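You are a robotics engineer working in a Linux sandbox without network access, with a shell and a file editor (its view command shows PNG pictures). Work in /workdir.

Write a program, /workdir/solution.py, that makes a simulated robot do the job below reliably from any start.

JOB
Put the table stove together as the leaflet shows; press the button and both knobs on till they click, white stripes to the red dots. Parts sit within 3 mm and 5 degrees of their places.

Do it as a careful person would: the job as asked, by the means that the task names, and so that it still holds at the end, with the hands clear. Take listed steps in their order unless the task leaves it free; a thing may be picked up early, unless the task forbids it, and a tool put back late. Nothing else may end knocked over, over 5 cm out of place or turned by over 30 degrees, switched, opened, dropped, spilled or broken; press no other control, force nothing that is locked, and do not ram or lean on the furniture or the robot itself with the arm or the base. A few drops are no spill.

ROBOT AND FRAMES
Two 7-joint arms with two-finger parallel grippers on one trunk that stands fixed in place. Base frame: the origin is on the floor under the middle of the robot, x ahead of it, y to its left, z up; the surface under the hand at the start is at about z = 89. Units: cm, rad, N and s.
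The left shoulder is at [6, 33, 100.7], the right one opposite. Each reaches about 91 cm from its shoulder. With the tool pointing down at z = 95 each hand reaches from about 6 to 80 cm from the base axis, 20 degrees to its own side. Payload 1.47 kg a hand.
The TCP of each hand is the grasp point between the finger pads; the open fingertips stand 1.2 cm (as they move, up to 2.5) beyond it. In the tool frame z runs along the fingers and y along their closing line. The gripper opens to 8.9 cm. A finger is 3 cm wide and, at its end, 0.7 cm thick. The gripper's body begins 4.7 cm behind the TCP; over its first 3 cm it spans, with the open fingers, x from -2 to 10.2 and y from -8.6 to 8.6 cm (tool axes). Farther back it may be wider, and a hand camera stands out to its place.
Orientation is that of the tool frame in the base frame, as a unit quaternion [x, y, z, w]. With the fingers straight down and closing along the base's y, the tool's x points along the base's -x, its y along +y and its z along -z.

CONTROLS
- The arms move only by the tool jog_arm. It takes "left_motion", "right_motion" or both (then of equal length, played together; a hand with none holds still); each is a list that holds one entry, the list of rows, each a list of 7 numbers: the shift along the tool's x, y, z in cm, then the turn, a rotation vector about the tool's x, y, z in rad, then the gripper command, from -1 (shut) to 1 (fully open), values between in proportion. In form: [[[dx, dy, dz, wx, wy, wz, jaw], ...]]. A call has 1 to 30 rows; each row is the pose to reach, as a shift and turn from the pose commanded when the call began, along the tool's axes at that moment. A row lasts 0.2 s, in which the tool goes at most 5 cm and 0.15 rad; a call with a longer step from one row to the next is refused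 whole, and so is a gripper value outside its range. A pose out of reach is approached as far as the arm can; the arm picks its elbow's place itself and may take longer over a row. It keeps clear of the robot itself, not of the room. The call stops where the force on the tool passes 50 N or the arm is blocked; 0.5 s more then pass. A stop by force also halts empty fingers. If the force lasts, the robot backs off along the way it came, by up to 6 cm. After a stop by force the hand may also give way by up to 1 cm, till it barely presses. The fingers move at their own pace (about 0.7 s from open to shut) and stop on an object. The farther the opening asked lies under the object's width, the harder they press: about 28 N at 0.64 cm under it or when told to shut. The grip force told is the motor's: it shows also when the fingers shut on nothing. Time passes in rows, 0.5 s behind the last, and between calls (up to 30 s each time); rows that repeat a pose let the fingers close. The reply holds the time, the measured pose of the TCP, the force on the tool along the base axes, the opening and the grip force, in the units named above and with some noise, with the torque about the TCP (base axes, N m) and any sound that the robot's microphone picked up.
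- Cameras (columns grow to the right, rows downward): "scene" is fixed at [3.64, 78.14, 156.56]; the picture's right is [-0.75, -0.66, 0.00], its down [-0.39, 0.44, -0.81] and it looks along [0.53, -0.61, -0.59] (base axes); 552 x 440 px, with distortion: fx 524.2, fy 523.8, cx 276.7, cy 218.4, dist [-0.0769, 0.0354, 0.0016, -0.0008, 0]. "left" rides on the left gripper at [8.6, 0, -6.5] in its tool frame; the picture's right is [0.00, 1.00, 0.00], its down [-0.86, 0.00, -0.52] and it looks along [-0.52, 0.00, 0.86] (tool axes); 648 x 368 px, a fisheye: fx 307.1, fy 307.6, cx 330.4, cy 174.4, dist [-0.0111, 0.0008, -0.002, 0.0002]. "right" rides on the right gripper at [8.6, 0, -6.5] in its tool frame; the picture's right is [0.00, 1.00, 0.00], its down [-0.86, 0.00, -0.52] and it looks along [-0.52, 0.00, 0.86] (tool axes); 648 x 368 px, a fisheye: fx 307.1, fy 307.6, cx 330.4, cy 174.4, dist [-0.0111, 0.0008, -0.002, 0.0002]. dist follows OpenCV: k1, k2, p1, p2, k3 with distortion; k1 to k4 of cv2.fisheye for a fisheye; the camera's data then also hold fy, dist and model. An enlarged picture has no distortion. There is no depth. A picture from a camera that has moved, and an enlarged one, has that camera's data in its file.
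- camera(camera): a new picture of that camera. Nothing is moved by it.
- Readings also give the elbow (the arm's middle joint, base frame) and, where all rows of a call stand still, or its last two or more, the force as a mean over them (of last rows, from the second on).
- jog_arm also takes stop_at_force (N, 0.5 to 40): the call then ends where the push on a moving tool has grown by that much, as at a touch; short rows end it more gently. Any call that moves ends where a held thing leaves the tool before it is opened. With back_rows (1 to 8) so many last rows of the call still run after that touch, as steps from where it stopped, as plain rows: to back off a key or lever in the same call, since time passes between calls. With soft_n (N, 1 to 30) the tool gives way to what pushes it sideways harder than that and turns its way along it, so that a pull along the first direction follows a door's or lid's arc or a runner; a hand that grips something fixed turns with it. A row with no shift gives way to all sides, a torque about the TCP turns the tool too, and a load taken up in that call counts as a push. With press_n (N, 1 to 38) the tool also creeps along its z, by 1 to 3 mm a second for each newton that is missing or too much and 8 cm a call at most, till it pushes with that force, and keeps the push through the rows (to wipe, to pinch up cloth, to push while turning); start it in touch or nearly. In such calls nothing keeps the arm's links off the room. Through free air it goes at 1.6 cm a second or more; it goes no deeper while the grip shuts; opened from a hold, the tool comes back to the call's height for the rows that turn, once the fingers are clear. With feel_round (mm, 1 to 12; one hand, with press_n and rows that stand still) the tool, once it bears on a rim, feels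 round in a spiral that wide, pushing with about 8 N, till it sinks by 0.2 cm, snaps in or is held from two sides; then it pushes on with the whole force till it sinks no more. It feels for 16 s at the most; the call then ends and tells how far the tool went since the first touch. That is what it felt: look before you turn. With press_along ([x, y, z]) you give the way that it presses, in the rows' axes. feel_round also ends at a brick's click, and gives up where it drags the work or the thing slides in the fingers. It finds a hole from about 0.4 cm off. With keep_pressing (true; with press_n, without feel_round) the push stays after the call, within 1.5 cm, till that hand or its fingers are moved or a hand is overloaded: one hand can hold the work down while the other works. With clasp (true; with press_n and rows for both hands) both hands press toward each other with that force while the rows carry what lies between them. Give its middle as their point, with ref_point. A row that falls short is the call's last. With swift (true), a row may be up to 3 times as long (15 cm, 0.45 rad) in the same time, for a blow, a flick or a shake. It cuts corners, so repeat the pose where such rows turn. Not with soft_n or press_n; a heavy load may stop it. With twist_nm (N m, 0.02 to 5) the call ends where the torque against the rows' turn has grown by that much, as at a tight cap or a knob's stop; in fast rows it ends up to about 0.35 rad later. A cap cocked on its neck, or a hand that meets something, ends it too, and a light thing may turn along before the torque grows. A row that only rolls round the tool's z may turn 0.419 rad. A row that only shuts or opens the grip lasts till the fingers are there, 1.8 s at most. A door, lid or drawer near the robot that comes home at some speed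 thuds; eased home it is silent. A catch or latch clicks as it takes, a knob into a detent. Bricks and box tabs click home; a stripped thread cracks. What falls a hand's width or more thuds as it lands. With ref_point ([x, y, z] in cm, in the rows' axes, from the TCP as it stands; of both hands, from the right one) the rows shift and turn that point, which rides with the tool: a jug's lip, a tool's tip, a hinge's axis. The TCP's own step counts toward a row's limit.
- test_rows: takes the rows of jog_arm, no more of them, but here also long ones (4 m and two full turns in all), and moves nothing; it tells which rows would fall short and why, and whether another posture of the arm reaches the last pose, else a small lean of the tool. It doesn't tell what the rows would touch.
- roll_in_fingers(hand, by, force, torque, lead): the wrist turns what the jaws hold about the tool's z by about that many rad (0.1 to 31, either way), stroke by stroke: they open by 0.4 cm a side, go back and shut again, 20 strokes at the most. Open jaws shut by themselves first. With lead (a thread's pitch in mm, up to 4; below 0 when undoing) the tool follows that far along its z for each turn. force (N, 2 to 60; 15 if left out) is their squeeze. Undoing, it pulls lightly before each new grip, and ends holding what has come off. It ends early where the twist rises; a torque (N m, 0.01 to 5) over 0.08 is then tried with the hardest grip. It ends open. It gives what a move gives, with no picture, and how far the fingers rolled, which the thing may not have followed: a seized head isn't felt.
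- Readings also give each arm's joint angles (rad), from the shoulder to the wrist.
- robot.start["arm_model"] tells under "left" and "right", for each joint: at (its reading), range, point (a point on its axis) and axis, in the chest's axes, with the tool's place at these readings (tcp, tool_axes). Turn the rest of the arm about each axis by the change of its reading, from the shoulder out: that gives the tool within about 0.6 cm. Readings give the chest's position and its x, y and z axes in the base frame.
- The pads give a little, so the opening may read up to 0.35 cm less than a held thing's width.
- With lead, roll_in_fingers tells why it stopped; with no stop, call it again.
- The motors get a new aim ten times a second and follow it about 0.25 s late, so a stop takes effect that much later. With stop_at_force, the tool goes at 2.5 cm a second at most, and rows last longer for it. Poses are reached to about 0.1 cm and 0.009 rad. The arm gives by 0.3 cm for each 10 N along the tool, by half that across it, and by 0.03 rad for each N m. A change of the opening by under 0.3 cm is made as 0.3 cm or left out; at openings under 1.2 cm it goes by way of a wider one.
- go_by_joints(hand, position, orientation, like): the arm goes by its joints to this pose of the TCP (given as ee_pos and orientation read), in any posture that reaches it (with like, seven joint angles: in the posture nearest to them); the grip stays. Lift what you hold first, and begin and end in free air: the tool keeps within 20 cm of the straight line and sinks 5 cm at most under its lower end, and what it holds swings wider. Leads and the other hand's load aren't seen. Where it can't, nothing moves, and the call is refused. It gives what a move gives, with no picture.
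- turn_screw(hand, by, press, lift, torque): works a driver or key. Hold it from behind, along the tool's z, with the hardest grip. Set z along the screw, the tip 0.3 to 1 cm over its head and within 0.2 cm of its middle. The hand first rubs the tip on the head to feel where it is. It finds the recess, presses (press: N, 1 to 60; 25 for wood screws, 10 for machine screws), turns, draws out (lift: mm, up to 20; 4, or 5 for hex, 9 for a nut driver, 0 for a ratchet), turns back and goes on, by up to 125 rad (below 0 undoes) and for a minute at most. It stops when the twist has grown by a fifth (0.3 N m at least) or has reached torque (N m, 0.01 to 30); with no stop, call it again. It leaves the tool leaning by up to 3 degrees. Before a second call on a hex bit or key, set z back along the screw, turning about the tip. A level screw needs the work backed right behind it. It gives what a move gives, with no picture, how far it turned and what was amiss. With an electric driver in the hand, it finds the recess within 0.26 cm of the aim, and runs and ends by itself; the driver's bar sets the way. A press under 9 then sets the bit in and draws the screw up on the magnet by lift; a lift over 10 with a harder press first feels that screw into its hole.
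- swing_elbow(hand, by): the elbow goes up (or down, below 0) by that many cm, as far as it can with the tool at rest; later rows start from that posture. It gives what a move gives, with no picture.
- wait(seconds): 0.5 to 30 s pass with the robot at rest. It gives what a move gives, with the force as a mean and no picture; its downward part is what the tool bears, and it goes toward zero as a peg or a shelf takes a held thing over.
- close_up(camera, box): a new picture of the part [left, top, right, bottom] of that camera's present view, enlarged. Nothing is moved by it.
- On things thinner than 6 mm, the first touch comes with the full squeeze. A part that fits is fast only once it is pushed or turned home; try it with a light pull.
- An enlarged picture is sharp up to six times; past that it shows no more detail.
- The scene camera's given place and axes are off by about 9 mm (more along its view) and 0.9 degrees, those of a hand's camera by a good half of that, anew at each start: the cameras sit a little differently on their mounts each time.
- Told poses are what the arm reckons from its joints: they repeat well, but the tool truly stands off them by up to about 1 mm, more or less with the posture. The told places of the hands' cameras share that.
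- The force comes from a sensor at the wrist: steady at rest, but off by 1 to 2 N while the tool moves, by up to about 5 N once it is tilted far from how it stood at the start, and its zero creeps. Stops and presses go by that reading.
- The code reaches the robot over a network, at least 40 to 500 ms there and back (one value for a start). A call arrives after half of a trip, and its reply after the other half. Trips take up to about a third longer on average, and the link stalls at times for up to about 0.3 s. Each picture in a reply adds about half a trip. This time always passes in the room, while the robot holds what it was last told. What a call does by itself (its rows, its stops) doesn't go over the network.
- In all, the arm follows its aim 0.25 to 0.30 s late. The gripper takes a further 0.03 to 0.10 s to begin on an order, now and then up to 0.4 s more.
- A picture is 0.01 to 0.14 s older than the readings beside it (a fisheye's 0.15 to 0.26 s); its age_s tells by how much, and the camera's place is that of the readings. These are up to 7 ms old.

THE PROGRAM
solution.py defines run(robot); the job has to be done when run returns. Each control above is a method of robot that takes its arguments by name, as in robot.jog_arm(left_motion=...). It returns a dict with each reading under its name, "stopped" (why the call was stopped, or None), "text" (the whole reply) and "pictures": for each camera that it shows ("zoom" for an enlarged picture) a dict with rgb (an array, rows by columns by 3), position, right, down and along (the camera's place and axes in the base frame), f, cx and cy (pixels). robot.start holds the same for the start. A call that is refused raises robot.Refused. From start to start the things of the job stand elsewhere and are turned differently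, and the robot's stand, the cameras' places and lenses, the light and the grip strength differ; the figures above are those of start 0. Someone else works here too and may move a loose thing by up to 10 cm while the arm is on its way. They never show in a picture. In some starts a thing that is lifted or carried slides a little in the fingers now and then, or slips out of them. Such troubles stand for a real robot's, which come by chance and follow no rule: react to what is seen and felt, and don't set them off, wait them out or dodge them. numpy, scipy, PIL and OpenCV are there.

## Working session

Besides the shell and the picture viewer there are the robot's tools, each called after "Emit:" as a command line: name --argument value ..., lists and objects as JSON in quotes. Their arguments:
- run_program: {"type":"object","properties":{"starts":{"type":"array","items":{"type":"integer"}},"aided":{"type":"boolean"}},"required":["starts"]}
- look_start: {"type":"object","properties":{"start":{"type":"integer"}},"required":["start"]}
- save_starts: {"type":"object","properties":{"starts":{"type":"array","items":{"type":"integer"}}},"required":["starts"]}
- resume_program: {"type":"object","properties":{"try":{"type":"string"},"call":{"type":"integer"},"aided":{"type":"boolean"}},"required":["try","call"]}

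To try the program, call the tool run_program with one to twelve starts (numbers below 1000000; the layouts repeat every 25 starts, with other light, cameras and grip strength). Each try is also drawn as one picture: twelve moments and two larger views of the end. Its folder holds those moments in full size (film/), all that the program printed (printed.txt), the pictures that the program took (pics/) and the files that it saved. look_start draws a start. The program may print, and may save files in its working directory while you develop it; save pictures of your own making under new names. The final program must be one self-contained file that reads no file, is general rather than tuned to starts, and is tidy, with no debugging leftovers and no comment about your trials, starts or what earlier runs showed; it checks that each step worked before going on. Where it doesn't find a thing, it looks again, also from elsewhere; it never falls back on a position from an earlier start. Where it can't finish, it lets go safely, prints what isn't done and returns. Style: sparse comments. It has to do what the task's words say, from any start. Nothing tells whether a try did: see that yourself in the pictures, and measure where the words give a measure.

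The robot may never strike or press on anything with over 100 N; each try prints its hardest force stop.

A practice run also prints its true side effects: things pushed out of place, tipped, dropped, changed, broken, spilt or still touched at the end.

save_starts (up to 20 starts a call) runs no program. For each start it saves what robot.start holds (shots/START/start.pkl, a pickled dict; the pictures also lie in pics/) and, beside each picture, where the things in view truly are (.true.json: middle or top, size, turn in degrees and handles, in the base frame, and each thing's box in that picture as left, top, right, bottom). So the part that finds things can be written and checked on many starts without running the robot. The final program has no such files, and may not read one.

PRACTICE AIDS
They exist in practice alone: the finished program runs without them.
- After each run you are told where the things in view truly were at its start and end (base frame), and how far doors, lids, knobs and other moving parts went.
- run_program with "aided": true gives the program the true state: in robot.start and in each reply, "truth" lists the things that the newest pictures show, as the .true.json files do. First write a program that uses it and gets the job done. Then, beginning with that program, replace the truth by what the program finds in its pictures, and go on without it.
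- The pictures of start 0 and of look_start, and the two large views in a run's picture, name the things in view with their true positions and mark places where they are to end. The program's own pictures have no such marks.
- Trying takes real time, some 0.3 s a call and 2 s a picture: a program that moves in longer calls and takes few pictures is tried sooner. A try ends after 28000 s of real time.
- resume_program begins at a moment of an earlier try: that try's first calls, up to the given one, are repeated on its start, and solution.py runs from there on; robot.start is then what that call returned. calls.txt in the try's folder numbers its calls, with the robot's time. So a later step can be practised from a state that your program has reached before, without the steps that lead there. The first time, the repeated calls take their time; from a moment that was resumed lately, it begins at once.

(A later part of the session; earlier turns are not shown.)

Emit:
run_program --starts '[12,13,14,15,16,17]'

```text
start 12: the program ran to its end; ended at 510 s after 342 calls; force stops 0; side effects: none; picture: runs/023_start12/film.png
truly, at the start (base frame, cm): table stove middle [59.1, 14.4, 92.6], turned -93.0 degrees; brass mixing tube middle [48.2, 53.5, 90.5], turned -90.0 degrees; large burner crown middle [55.7, 52.9, 90.9], turned -90.0 degrees; large burner lid middle [55.8, 43.3, 90.1], turned -90.0 degrees; stove grate middle [73.3, 51.0, 91.8], turned 128.0 degrees; brass mixing tube middle [46.4, -10.5, 90.5], turned 72.0 degrees; small burner crown middle [55.3, -17.0, 90.9], turned -156.0 degrees; small burner lid middle [54.5, -23.8, 90.1], turned -90.0 degrees; stove grate middle [68.5, -19.0, 92.0], turned -90.0 degrees; stove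 knob middle [48.3, 42.5, 90.6], turned -90.0 degrees; stove knob middle [47.0, -24.5, 90.6], turned -90.0 degrees; igniter button middle [47.0, -18.7, 90.1], turned -90.0 degrees; white stove parts tray middle [60.5, -19.0, 89.5], turned -90.0 degrees
truly, at the end (base frame, cm): table stove middle [59.1, 14.4, 92.6], turned -93.0 degrees; large burner crown middle [61.9, 24.1, 96.5], turned -15.0 degrees; large burner lid middle [61.9, 24.1, 98.1], turned -48.0 degrees; stove grate middle [62.0, 24.0, 97.6], turned 87.0 degrees; small burner crown middle [60.8, 4.5, 96.5], turned -159.0 degrees; small burner lid middle [60.8, 4.5, 98.1], turned -18.0 degrees; stove grate middle [60.8, 4.5, 97.6], turned -93.0 degrees; stove knob middle [49.3, 20.4, 96.2], turned -93.0 degrees; stove knob middle [48.7, 9.6, 96.2], turned -93.0 degrees; igniter button middle [49.8, 28.9, 95.8], turned -48.0 degrees; white stove parts tray middle [60.5, -19.0, 89.5], turned -90.0 degrees; grey stove parts tray middle [61.8, 48.1, 89.5], turned -90.0 degrees
All parts are on.

start 13: the program ran to its end; ended at 545 s after 358 calls; force stops 0; side effects: none; picture: runs/023_start13/film.png
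truly, at the start (base frame, cm): table stove middle [69.8, 14.0, 92.6], turned -98.0 degrees; brass mixing tube middle [52.0, 52.5, 90.5], turned -90.0 degrees; large burner crown middle [59.5, 51.8, 90.9], turned -90.0 degrees; large burner lid middle [59.4, 43.7, 90.1], turned 79.0 degrees; stove grate middle [82.2, 50.8, 91.8], turned 50.0 degrees; brass mixing tube middle [63.0, -17.7, 90.5], turned -10.0 degrees; small burner crown middle [58.0, -12.3, 90.9], turned -179.0 degrees; small burner lid middle [59.5, -23.8, 90.1], turned -90.0 degrees; stove grate middle [77.0, -20.1, 91.8], turned 139.0 degrees; stove knob middle [52.0, 41.5, 90.6], turned -90.0 degrees; stove knob middle [52.0, -24.5, 90.6], turned -90.0 degrees; igniter button middle [52.0, -18.7, 90.1], turned -90.0 degrees
truly, at the end (base frame, cm): table stove middle [69.8, 14.0, 92.6], turned -98.0 degrees; large burner crown middle [73.4, 23.4, 96.5], turned -143.0 degrees; large burner lid middle [73.4, 23.4, 98.1], turned 26.0 degrees; stove grate middle [73.4, 23.4, 97.6], turned -8.0 degrees; small burner crown middle [70.7, 3.9, 96.5], turned -157.0 degrees; small burner lid middle [70.7, 4.0, 98.1], turned -8.0 degrees; stove grate middle [70.7, 3.9, 97.6], turned 82.0 degrees; stove knob middle [60.5, 20.7, 96.2], turned -98.0 degrees; igniter button middle [61.7, 29.2, 95.8], turned -53.0 degrees; grey stove parts tray middle [65.4, 47.0, 89.5], turned -90.0 degrees
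All parts are on.

start 14: the program ran to its end; ended at 537 s after 370 calls; force stops 0; side effects: none; picture: runs/023_start14/film.png
truly, at the start (base frame, cm): table stove middle [62.4, 7.7, 92.6], turned -91.0 degrees; brass mixing tube middle [55.4, 48.6, 90.5], turned -88.0 degrees; large burner crown middle [62.9, 48.1, 90.9], turned -88.0 degrees; large burner lid middle [63.2, 38.5, 90.1], turned -88.0 degrees; stove grate middle [80.2, 40.1, 91.8], turned 4.0 degrees; brass mixing tube middle [55.0, -19.6, 90.5], turned -170.0 degrees; small burner crown middle [61.7, -20.4, 90.9], turned -5.0 degrees; small burner lid middle [63.5, -32.2, 90.1], turned -89.0 degrees; stove grate middle [83.5, -27.1, 91.8], turned -4.0 degrees; stove knob middle [55.7, 37.6, 90.6], turned -88.0 degrees; stove knob middle [56.0, -33.0, 90.6], turned -89.0 degrees; igniter button middle [55.9, -27.2, 90.1], turned -89.0 degrees
truly, at the end (base frame, cm): table stove middle [62.4, 7.7, 92.6], turned -91.0 degrees; large burner crown middle [64.8, 17.5, 96.5], turned -119.0 degrees; large burner lid middle [64.8, 17.5, 98.1], turned -59.0 degrees; stove grate middle [64.8, 17.5, 97.6], turned -1.0 degrees; small burner crown middle [64.5, -2.1, 96.5], turned 9.0 degrees; small burner lid middle [64.5, -2.1, 98.1], turned -15.0 degrees; stove grate middle [64.5, -2.1, 97.6], turned -1.0 degrees; stove knob middle [52.3, 13.3, 96.2], turned -91.0 degrees; stove knob middle [52.2, 2.5, 96.2], turned -91.0 degrees; igniter button middle [52.4, 21.9, 95.8], turned -60.0 degrees; grey stove parts tray middle [69.0, 43.5, 89.5], turned -88.0 degrees; white stove parts tray middle [69.4, -27.3, 89.5], turned -89.0 degrees
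All parts are on.

start 15: the program ran to its end; ended at 1025 s after 441 calls; force stops 0; side effects: none; picture: runs/023_start15/film.png
truly, at the start (base frame, cm): table stove middle [60.4, -0.6, 92.6], turned 83.0 degrees; brass mixing tube middle [49.8, 37.6, 90.5], turned -86.0 degrees; large burner crown middle [57.3, 37.5, 90.9], turned -86.0 degrees; large burner lid middle [57.4, 29.5, 90.1], turned -55.0 degrees; stove grate middle [73.5, 35.5, 91.8], turned 70.0 degrees; brass mixing tube middle [52.3, -28.2, 90.5], turned -111.0 degrees; small burner crown middle [57.1, -29.5, 90.9], turned -90.0 degrees; small burner lid middle [57.1, -39.1, 90.1], turned -90.0 degrees; stove grate middle [70.3, -37.8, 92.0], turned -98.0 degrees; stove knob middle [50.6, 26.6, 90.6], turned -86.0 degrees; stove knob middle [49.6, -39.8, 90.6], turned -90.0 degrees; igniter button middle [49.6, -34.0, 90.1], turned -90.0 degrees; grey stove parts tray middle [63.7, 33.1, 89.5], turned -86.0 degrees
truly, at the end (base frame, cm): table stove middle [60.4, -0.6, 92.6], turned 83.0 degrees; brass mixing tube middle [59.3, 9.3, 96.1], turned -111.0 degrees; large burner crown middle [59.3, 9.4, 96.5], turned 162.0 degrees; large burner lid middle [57.4, 29.5, 90.1], turned -55.0 degrees; stove grate middle [73.5, 35.5, 91.8], turned 70.0 degrees; brass mixing tube middle [56.9, -10.1, 96.1], turned -62.0 degrees; small burner crown middle [57.5, -29.8, 90.9], turned -89.0 degrees; small burner lid middle [57.1, -39.1, 90.1], turned -90.0 degrees; stove grate middle [70.3, -37.8, 92.0], turned -98.0 degrees; stove knob middle [50.6, 26.6, 90.6], turned -86.0 degrees; stove knob middle [49.6, -39.8, 90.6], turned -90.0 degrees; igniter button middle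 [49.6, -34.0, 90.1], turned -90.0 degrees; white stove parts tray middle [63.1, -34.4, 89.5], turned -90.0 degrees; grey stove parts tray middle [63.7, 33.1, 89.5], turned -86.0 degrees; window handle middle [35.6, -69.9, 142.7], turned to 0.0 degrees (shut 0.0, open 90.0)
truly, parts that move: window handle turns from 0 (shut) to 90 (open) degrees: 0 at the start, 0 to 0 on the way, 0 at the end
small crown on the right: the part does not go in
small crown on the right: the part does not go in
small crown on the right: the part does not go in
small crown on the right: the part does not go in
small crown on the right: the part does not go in
small crown on the right: the part does not go in
small crown on the right: the part does not go in
Stopped: the small crown on the right could not be put on
Not done: small crown on the right, large lid on the left, small lid on the right, grate on the left, grate on the right, knob on the left, knob on the right, button on the left

start 16: the program ran to its end; ended at 568 s after 370 calls; force stops 0; side effects: none; picture: runs/023_start16/film.png
truly, at the start (base frame, cm): table stove middle [57.6, 4.9, 92.6], turned -86.0 degrees; brass mixing tube middle [39.8, 43.1, 90.5], turned -89.0 degrees; large burner crown middle [47.3, 42.6, 90.9], turned -89.0 degrees; large burner lid middle [47.5, 33.0, 90.1], turned -89.0 degrees; stove grate middle [65.0, 38.0, 92.0], turned -155.0 degrees; brass mixing tube middle [38.1, -21.9, 90.5], turned -33.0 degrees; small burner crown middle [47.8, -25.5, 90.9], turned -88.0 degrees; small burner lid middle [48.1, -35.1, 90.1], turned -88.0 degrees; stove grate middle [66.5, -33.1, 91.8], turned 83.0 degrees; stove knob middle [40.0, 32.1, 90.6], turned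 -89.0 degrees; stove knob middle [40.6, -36.1, 90.6], turned -88.0 degrees; igniter button middle [40.4, -30.3, 90.1], turned -88.0 degrees; grey stove parts tray middle [53.4, 37.9, 89.5], turned -89.0 degrees; white stove parts tray middle [53.9, -30.1, 89.5], turned -88.0 degrees
truly, at the end (base frame, cm): table stove middle [57.6, 4.9, 92.6], turned -86.0 degrees; large burner crown middle [59.3, 14.8, 96.5], turned -130.0 degrees; large burner lid middle [59.3, 14.8, 98.1], turned -115.0 degrees; stove grate middle [59.2, 14.9, 97.6], turned -176.0 degrees; small burner crown middle [60.5, -4.7, 96.5], turned 6.0 degrees; small burner lid middle [60.5, -4.7, 98.1], turned -54.0 degrees; stove grate middle [60.5, -4.7, 97.6], turned 94.0 degrees; stove knob middle [47.2, 9.7, 96.2], turned -87.0 degrees; stove knob middle [47.9, -1.1, 96.2], turned -86.0 degrees; igniter button middle [46.6, 18.2, 95.8], turned -70.0 degrees; white stove parts tray middle [53.9, -30.1, 89.5], turned -88.0 degrees; grey stove parts tray middle [53.4, 37.9, 89.5], turned -89.0 degrees
All parts are on.

start 17: the program ran to its end; ended at 554 s after 347 calls; force stops 0; side effects: none; picture: runs/023_start17/film.png
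truly, at the start (base frame, cm): table stove middle [62.0, 9.2, 92.6], turned -93.0 degrees; brass mixing tube middle [48.5, 46.9, 90.5], turned -81.0 degrees; large burner crown middle [56.0, 47.4, 90.9], turned -81.0 degrees; large burner lid middle [57.0, 39.5, 90.1], turned -159.0 degrees; stove grate middle [71.2, 43.4, 92.0], turned -167.0 degrees; brass mixing tube middle [45.2, -16.6, 90.5], turned 102.0 degrees; small burner crown middle [52.6, -17.4, 90.9], turned 160.0 degrees; small burner lid middle [54.1, -29.5, 90.1], turned -90.0 degrees; stove grate middle [76.6, -26.2, 91.8], turned -27.0 degrees; stove knob middle [50.1, 36.1, 90.6], turned -81.0 degrees; stove knob middle [46.6, -30.2, 90.6], turned -90.0 degrees; igniter button middle [46.5, -24.4, 90.1], turned -90.0 degrees
truly, at the end (base frame, cm): table stove middle [62.0, 9.2, 92.6], turned -93.0 degrees; large burner crown middle [64.8, 18.9, 96.5], turned -40.0 degrees; large burner lid middle [64.8, 18.9, 98.1], turned -177.0 degrees; stove grate middle [64.8, 18.9, 97.6], turned 177.0 degrees; stove grate middle [63.8, -0.8, 97.6], turned -3.0 degrees; stove knob middle [52.2, 15.1, 96.2], turned -93.0 degrees; stove knob middle [51.6, 4.3, 96.2], turned -93.0 degrees; igniter button middle [52.6, 23.7, 95.8], turned -60.0 degrees; white stove parts tray middle [60.0, -24.7, 89.5], turned -90.0 degrees; grey stove parts tray middle [62.7, 43.5, 89.5], turned -81.0 degrees
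All parts are on.
```

Emit:
look_start --start 15

```text
t: 0.0
left_ee_pos: [35.51, 16.37, 118.11]
left_orientation: [0.0, 1.0, 0.0, 0.001]
left_contact_force: [0.0, 0.0, 0.0]
left_ft_torque: [0.0, 0.0, 0.0]
left_gripper_width: 8.88
left_grasp_force: 0.2
left_joint angles: [1.267, -0.478, -0.504, 1.799, -0.229, 1.761, -2.375]
left_elbow: [5.58, 42.72, 128.8]
right_ee_pos: [38.01, -9.5, 119.89]
right_orientation: [0.0, 1.0, 0.0, 0.0]
right_contact_force: [0.0, 0.0, 0.0]
right_ft_torque: [0.0, 0.0, 0.0]
right_gripper_width: 8.88
right_grasp_force: 0.1
right_joint angles: [0.693, -0.18, -0.051, 1.559, -0.009, 1.763, -2.499]
right_elbow: [6.11, -33.2, 130.51]
chest position: [0.0, 0.01, 100.72]
chest axes: [[1.0, 0.0, 0.0], [0.0, 1.0, 0.0], [0.0, 0.0, 1.0]]
pictures: runs/024_start15/pics/000_scene.png, runs/024_start15/pics/000_right.png, runs/024_start15/pics/000_left.png
```

View /workdir/runs/023_start15/film.png

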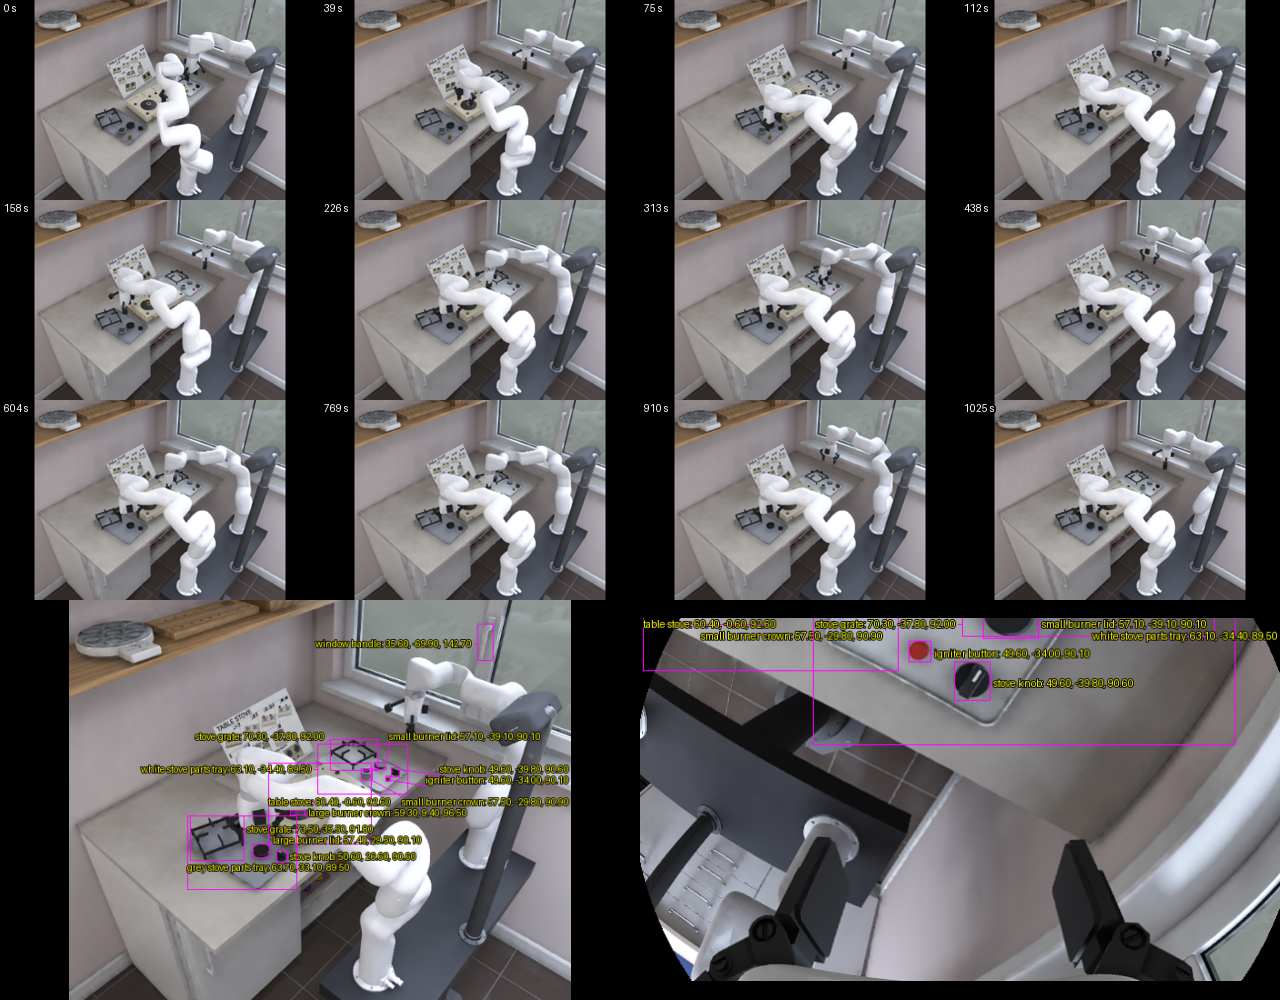

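```bash
cd /workdir; ls runs/023_start15/pics | head -40; ls pics shots | head -40
```

```text
000_left.json
000_left.png
000_right.json
000_right.png
000_scene.json
000_scene.png
007_zoom.json
007_zoom.png
011_zoom.json
011_zoom.png
016_zoom.json
016_zoom.png
020_zoom.json
020_zoom.png
023_zoom.json
023_zoom.png
030_zoom.json
030_zoom.png
034_zoom.json
034_zoom.png
039_zoom.json
039_zoom.png
043_zoom.json
043_zoom.png
046_zoom.json
046_zoom.png
051_left.json
051_left.png
056_zoom.json
056_zoom.png
060_zoom.json
060_zoom.png
067_zoom.json
067_zoom.png
069_zoom.json
069_zoom.png
070_zoom.json
070_zoom.png
078_zoom.json
078_zoom.png
pics:

shots:
0
1
10
11
2
3
4
5
6
7
8
9
```

```bash
cd /workdir && wc -l src/*.py && cat build.sh final.sh
```

```text
   10 src/a_head.py
   95 src/b_geom.py
   60 src/c_vision.py
  132 src/d_fit.py
  114 src/e_models.py
   87 src/f_search.py
  214 src/g_hand.py
  515 src/h_job.py
  112 src/z_dev.py
 1339 total
#!/bin/sh
cd /workdir; cat src/*.py > solution.py; python3 -c "import ast;ast.parse(open('solution.py').read())"; python3 -m pyflakes solution.py 2>/dev/null; wc -l solution.py
#!/bin/sh
cd /workdir; cat src/[a-h]_*.py | grep -v '^ *note(' > solution.py; python3 -c "import ast;ast.parse(open('solution.py').read())"; python3 -m pyflakes solution.py; wc -l solution.py; grep -n 'note(' solution.py; awk 'length>120{print FILENAME": "FNR}' solution.py
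```

```bash
cd /workdir && cat src/a_head.py src/b_geom.py src/c_vision.py src/d_fit.py
```

```text
"""Puts the table stove together: tubes, crowns, lids, grates, knobs, button. Units: cm, rad, N."""
import copy
import math
import re

import cv2
import numpy as np
from scipy.optimize import least_squares
from scipy.spatial import ConvexHull
from scipy.spatial.transform import Rotation


def rigid(turn=np.eye(3), shift=(0, 0, 0)):
    pose = np.eye(4)
    pose[:3, :3], pose[:3, 3] = turn, shift
    return pose


def rot(vector):
    return Rotation.from_rotvec(vector).as_matrix()


def twist(six):
    return rigid(rot(six[3:]), six[:3])


def six_of(pose):
    return np.concatenate([pose[:3, 3], Rotation.from_matrix(pose[:3, :3]).as_rotvec()])


def trued(pose):
    return twist(six_of(pose))


def inv(pose):
    return rigid(pose[:3, :3].T, -pose[:3, 3] @ pose[:3, :3])


def apply(pose, points):
    return np.asarray(points, float) @ pose[:3, :3].T + pose[:3, 3]


def upright(x, y, z, yaw=0.0):
    return rigid(rot([0, 0, yaw]), (x, y, z))


def shifted(pose, x=0.0, y=0.0, z=0.0):
    return rigid(shift=(x, y, z)) @ pose


def raised_to(pose, z):
    return shifted(pose, z=max(0.0, z - pose[2, 3]))


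def yaw_of(pose):
    return math.atan2(pose[1, 0] - pose[0, 1], pose[0, 0] + pose[1, 1])


def tilt_of(pose):
    return math.acos(np.clip(pose[2, 2], -1, 1))


def level(pose):
    return upright(*pose[:3, 3], yaw_of(pose))


def apart(a, b):
    return float(np.hypot(*(a[:2, 3] - b[:2, 3])))


def angle_between(a, b):
    return float(np.linalg.norm(six_of(inv(a) @ b)[3:]))


def wrap(angle):
    return (angle + math.pi) % (2 * math.pi) - math.pi


def ring(radius, z, x=0.0, y=0.0, n=48):
    a = np.arange(n) * 2 * math.pi / n
    return np.column_stack([x + radius * np.cos(a), y + radius * np.sin(a), np.full(n, z)])


def along_loop(loop, step):
    closed = np.vstack([loop, loop[:1]])
    run = np.concatenate([[0], np.cumsum(np.linalg.norm(np.diff(closed, axis=0), axis=1))])
    n = max(8, int(run[-1] / step))
    at = (np.arange(n) + 0.5) * run[-1] / n
    i = np.searchsorted(run, at, side="right") - 1
    way = (closed[i + 1] - closed[i]) / (run[i + 1] - run[i])[:, None]
    return closed[i] + way * (at - run[i])[:, None], way


def cone_of(solid, eye):
    """A convex solid's rim as seen from the eye, and the planes through both (normals outward)."""
    rays = solid - eye
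    mean = (rays / np.linalg.norm(rays, axis=1)[:, None]).mean(0)
    mean /= np.linalg.norm(mean)
    a = np.cross(mean, np.eye(3)[np.argmin(np.abs(mean))])
    a /= np.linalg.norm(a)
    flat = rays @ np.column_stack([a, np.cross(mean, a)]) / np.maximum(rays @ mean, 1e-3)[:, None]
    rim = cv2.convexHull((flat * 1000).astype(np.float32), returnPoints=False).ravel()
    planes = np.cross(rays[rim], np.roll(rays[rim], -1, axis=0))
    planes /= np.maximum(np.linalg.norm(planes, axis=1), 1e-12)[:, None]
    return solid[rim], planes * -np.sign(planes @ mean)[:, None]


# ---------------------------------------------------------------- pictures


class View:
    """A picture, with its camera's told place corrected by the error of its mount."""

    def __init__(self, pic, mount=np.zeros(6)):
        self.rgb = np.ascontiguousarray(pic["rgb"])
        self.told = trued(rigid(np.column_stack([pic["right"], pic["down"], pic["along"]]), pic["position"]))
        self.pose = self.told @ twist(mount)
        self.eye = self.pose[:3, 3]
        self.focal = np.array([pic["f"], pic.get("fy", pic["f"])], float)
        self.middle = np.array([pic["cx"], pic["cy"]], float) - 0.5
        self.fisheye = pic.get("model") == "fisheye"
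        self.dist = np.array(pic.get("dist", np.zeros(4)), float)
        self.size = np.array(self.rgb.shape[1::-1])
        self.smooth = cv2.GaussianBlur(self.rgb.astype(np.float32), (0, 0), 0.8 if self.fisheye else 1.2)
        self.covers = []

    def covered(self, solids):
        """The same view, knowing of more convex solids that hide what lies behind them."""
        view = copy.copy(self)
        view.covers = list(self.covers)
        for solid in solids:
            faces = ConvexHull(solid).equations
            view.covers.append((cone_of(solid, self.eye)[1], faces[faces[:, :3] @ self.eye + faces[:, 3] > 0]))
        return view

    def hides(self, points, black=False):
        """Which points lie behind a cover; black ones are lost in front of one as well."""
        hidden = np.zeros(len(points), bool)
        for cone, faces in self.covers:
            in_front = np.any(points @ faces[:, :3].T + faces[:, 3] > 0, axis=1)
            hidden |= (((points - self.eye) @ cone.T).max(axis=1) < 0.15) & (black | ~in_front)
        return hidden

    def scale_at(self, point):
        return self.focal[0] / np.linalg.norm(self.eye - point)

    def project(self, points, pose=None):
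        c = apply(inv(self.pose if pose is None else pose), np.atleast_2d(points))
        if self.fisheye:
            r = np.maximum(np.hypot(c[:, 0], c[:, 1]), 1e-9)
            a = np.arctan2(r, c[:, 2])
            flat = c[:, :2] * (a * np.polyval([*self.dist[3::-1], 1], a * a) / r)[:, None]
        else:
            flat = c[:, :2] / np.maximum(c[:, 2:], 1e-3)
        return flat * self.focal + self.middle

    def shows(self, uv):
        ok = np.all((uv >= 2) & (uv <= self.size - 3), axis=1)
        if self.fisheye:
            ok &= np.hypot(*(uv - self.middle).T) < 1.03 * self.focal[0]
        return ok

    def sample(self, uv):
        uv = uv.astype(np.float32)
        return cv2.remap(self.smooth, uv[..., 0], uv[..., 1], cv2.INTER_LINEAR, borderMode=cv2.BORDER_REPLICATE)


class Shape:
    """Convex solids, whose outline is sought, marks on faces that look up, creases that show from near,
    and a bore, whose far end shows through its near one."""

    def __init__(self, solids, marks=(), creases=(), bore=(), tone="black"):
        self.solids, self.marks, self.creases = list(solids), list(marks), list(creases)
        self.bore, self.tone = bore, tone
        self.points = np.vstack(self.solids + [m for m, _ in self.marks])
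        self.middle = (self.points.min(0) + self.points.max(0)) / 2
        self.radius = np.linalg.norm(self.points - self.middle, axis=1).max()

    def placed(self, pose):
        return [apply(pose, s) for s in self.solids]


def outline(view, shape, pose):
    """The shape's edges that the view should show (points in the shape's axes, outward normals in the
    picture, tones), and what share of all its edges they are."""
    eye, scale = apply(inv(pose), view.eye), view.scale_at(apply(pose, shape.middle))
    cones = [cone_of(s, eye) for s in shape.solids]
    loops = [(rim, shape.tone, cones[:k] + cones[k + 1:]) for k, (rim, _) in enumerate(cones)]
    marks = shape.marks + [(crease, "any") for crease in shape.creases if scale > 35]
    loops += [(mark, tone, ()) for mark, tone in marks if eye[2] > mark[0, 2]]
    if shape.bore:
        near, far = sorted(shape.bore, key=lambda end: np.linalg.norm(end.mean(0) - eye))
        loops.append((far, "any", ()))
    points, ways, centres, tones = [], [], [], []
    for loop, tone, rest in loops:
        p, way = along_loop(loop, max(4 / scale, shape.radius / 150))
        keep = np.ones(len(p), bool)
        if shape.bore and loop is far:
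            keep = ((p - eye) @ cone_of(near, eye)[1].T).max(axis=1) < -0.1
        for _, planes in rest:
            keep &= ((p - eye) @ planes.T).max(axis=1) > 0.02
        points.append(p[keep])
        ways.append(way[keep])
        centres.append(np.tile(loop.mean(0), (keep.sum(), 1)))
        tones += [tone] * keep.sum()
    points, ways, centres, tones = np.vstack(points), np.vstack(ways), np.vstack(centres), np.array(tones)
    uv = view.project(apply(pose, points))
    t = view.project(apply(pose, points + 0.01 * ways)) - uv
    normals = np.column_stack([t[:, 1], -t[:, 0]]) / np.maximum(np.hypot(*t.T), 1e-9)[:, None]
    normals *= np.sign(np.sum(normals * (uv - view.project(apply(pose, centres))), axis=1))[:, None]
    keep = view.shows(uv) & ~view.hides(apply(pose, points), tones == "black")
    return points[keep], normals[keep], tones[keep], keep.mean()


def tone_of(rgb, tone):
    """A measure that rises from a thing of that tone to its surroundings."""
    r, g, b = rgb[..., 0], rgb[..., 1], rgb[..., 2]
    if tone == "brass":
        return 1.5 * b - 0.9 * r - 0.6 * g
    if tone == "red":
        return g + 0.5 * b - 1.5 * r
    return (r + g + b) * (-1 / 3 if tone == "white" else 1 / 3)


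def find_edges(view, uv, normals, tones, reach):
    """The likeliest edge across each point, within reach: its offset in pixels and its clearness."""
    rgb = view.sample(uv[:, None, :] + normals[:, None, :] * np.arange(-reach - 2, reach + 3)[None, :, None])
    slope = np.zeros((len(uv), 2 * reach + 3))
    for tone in set(tones):
        measure = tone_of(rgb[tones == tone], tone)
        rise = measure[:, 2:] - measure[:, :-2]
        slope[tones == tone] = np.abs(rise) if tone == "any" else rise
    slope /= rgb.mean(axis=(1, 2))[:, None] + 15
    inner = slope[:, 1:-1]
    peaks = np.where((inner >= slope[:, :-2]) & (inner > slope[:, 2:]), np.maximum(inner, 0), 0)
    offsets = np.arange(-reach, reach + 1)
    best = np.argmax(np.sqrt(np.minimum(peaks, 0.4)) * np.exp(-0.5 * (offsets / reach) ** 2), axis=1)
    rows = np.arange(len(uv))
    a, b, c = slope[rows, best], slope[rows, best + 1], slope[rows, best + 2]
    fine = np.clip(0.5 * (a - c) / np.minimum(a - 2 * b + c, -1e-9), -0.5, 0.5)
    return offsets[best] + fine, np.clip((peaks[rows, best] - 0.025) / 0.06, 0, 1)


class Fit:
    """score: the share of the edges in view that were found in place; shown: the share in view."""

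    def __init__(self, pose, score=0.0, shown=0.0, cov=None):
        self.pose, self.score, self.shown, self.cov = pose, score, shown, cov


def best_of(fits):
    return max(fits, key=lambda f: f.score, default=Fit(None))


def fit(views, shape, pose, spread, reach=0.5, axes=None):
    """Moves the shape onto its edges in the views.

    spread: how far it may be off along and about the axes (its own if none are given); 0 holds it.
    """
    axes = pose if axes is None else axes
    local, spread, six = inv(axes) @ pose, np.array(spread, float), np.zeros(6)
    free = np.flatnonzero(spread)
    slack = 0.01 if len(views) == 1 else 0.035

    def place(x):
        return axes @ twist(x) @ local

    def gaps(x):
        return np.concatenate([np.sum(view.project(apply(place(x), points)) * normals, 1) - target
                               for view, points, normals, target in edges])

    for share in (1.0, 0.6, 0.35, 0.2, 0.1, 0.0):
        now, edges, weight, width, shown = place(six), [], [], [], 0.0
        for view in views:
            points, normals, tones, part = outline(view, shape, now)
            shown = max(shown, part)
            if len(points):
                scale = view.scale_at(apply(now, shape.middle))
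                px = int(np.clip(max(share * reach, 2 * slack) * scale, 3, 60))
                uv = view.project(apply(now, points))
                offset, clear = find_edges(view, uv, normals, tones, px)
                edges.append((view, points, normals, np.sum(uv * normals, 1) + offset))
                weight += list(clear)
                width += [max(0.7, 0.2 * px, slack * scale)] * len(uv)
        if len(weight) < 12:
            return Fit(pose)
        weight, width, gap = np.array(weight), np.array(width), gaps(six)
        jac = np.column_stack([(gaps(six + 1e-4 * np.eye(6)[k]) - gap) / 1e-4 for k in free])
        move, prior = np.zeros(len(free)), 1 / spread[free] ** 2
        for k in range(8):
            r = (gap + jac @ move) / (width * (3.0 if k < 2 and share > 0.3 else 1.0))
            w = weight / (1 + r * r) ** (1 if k < 4 else 2) / (3 * width) ** 2
            info = jac.T @ (jac * w[:, None]) + np.diag(prior)
            move = -np.linalg.solve(info, jac.T @ (w * gap) + prior * six[free])
        six[free] += move
    score = np.mean(np.minimum(2 * weight, 1) * (np.abs(gap + jac @ move) < 2.1 * width))
    return Fit(trued(place(six)), float(score), shown, np.linalg.inv(info))
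```

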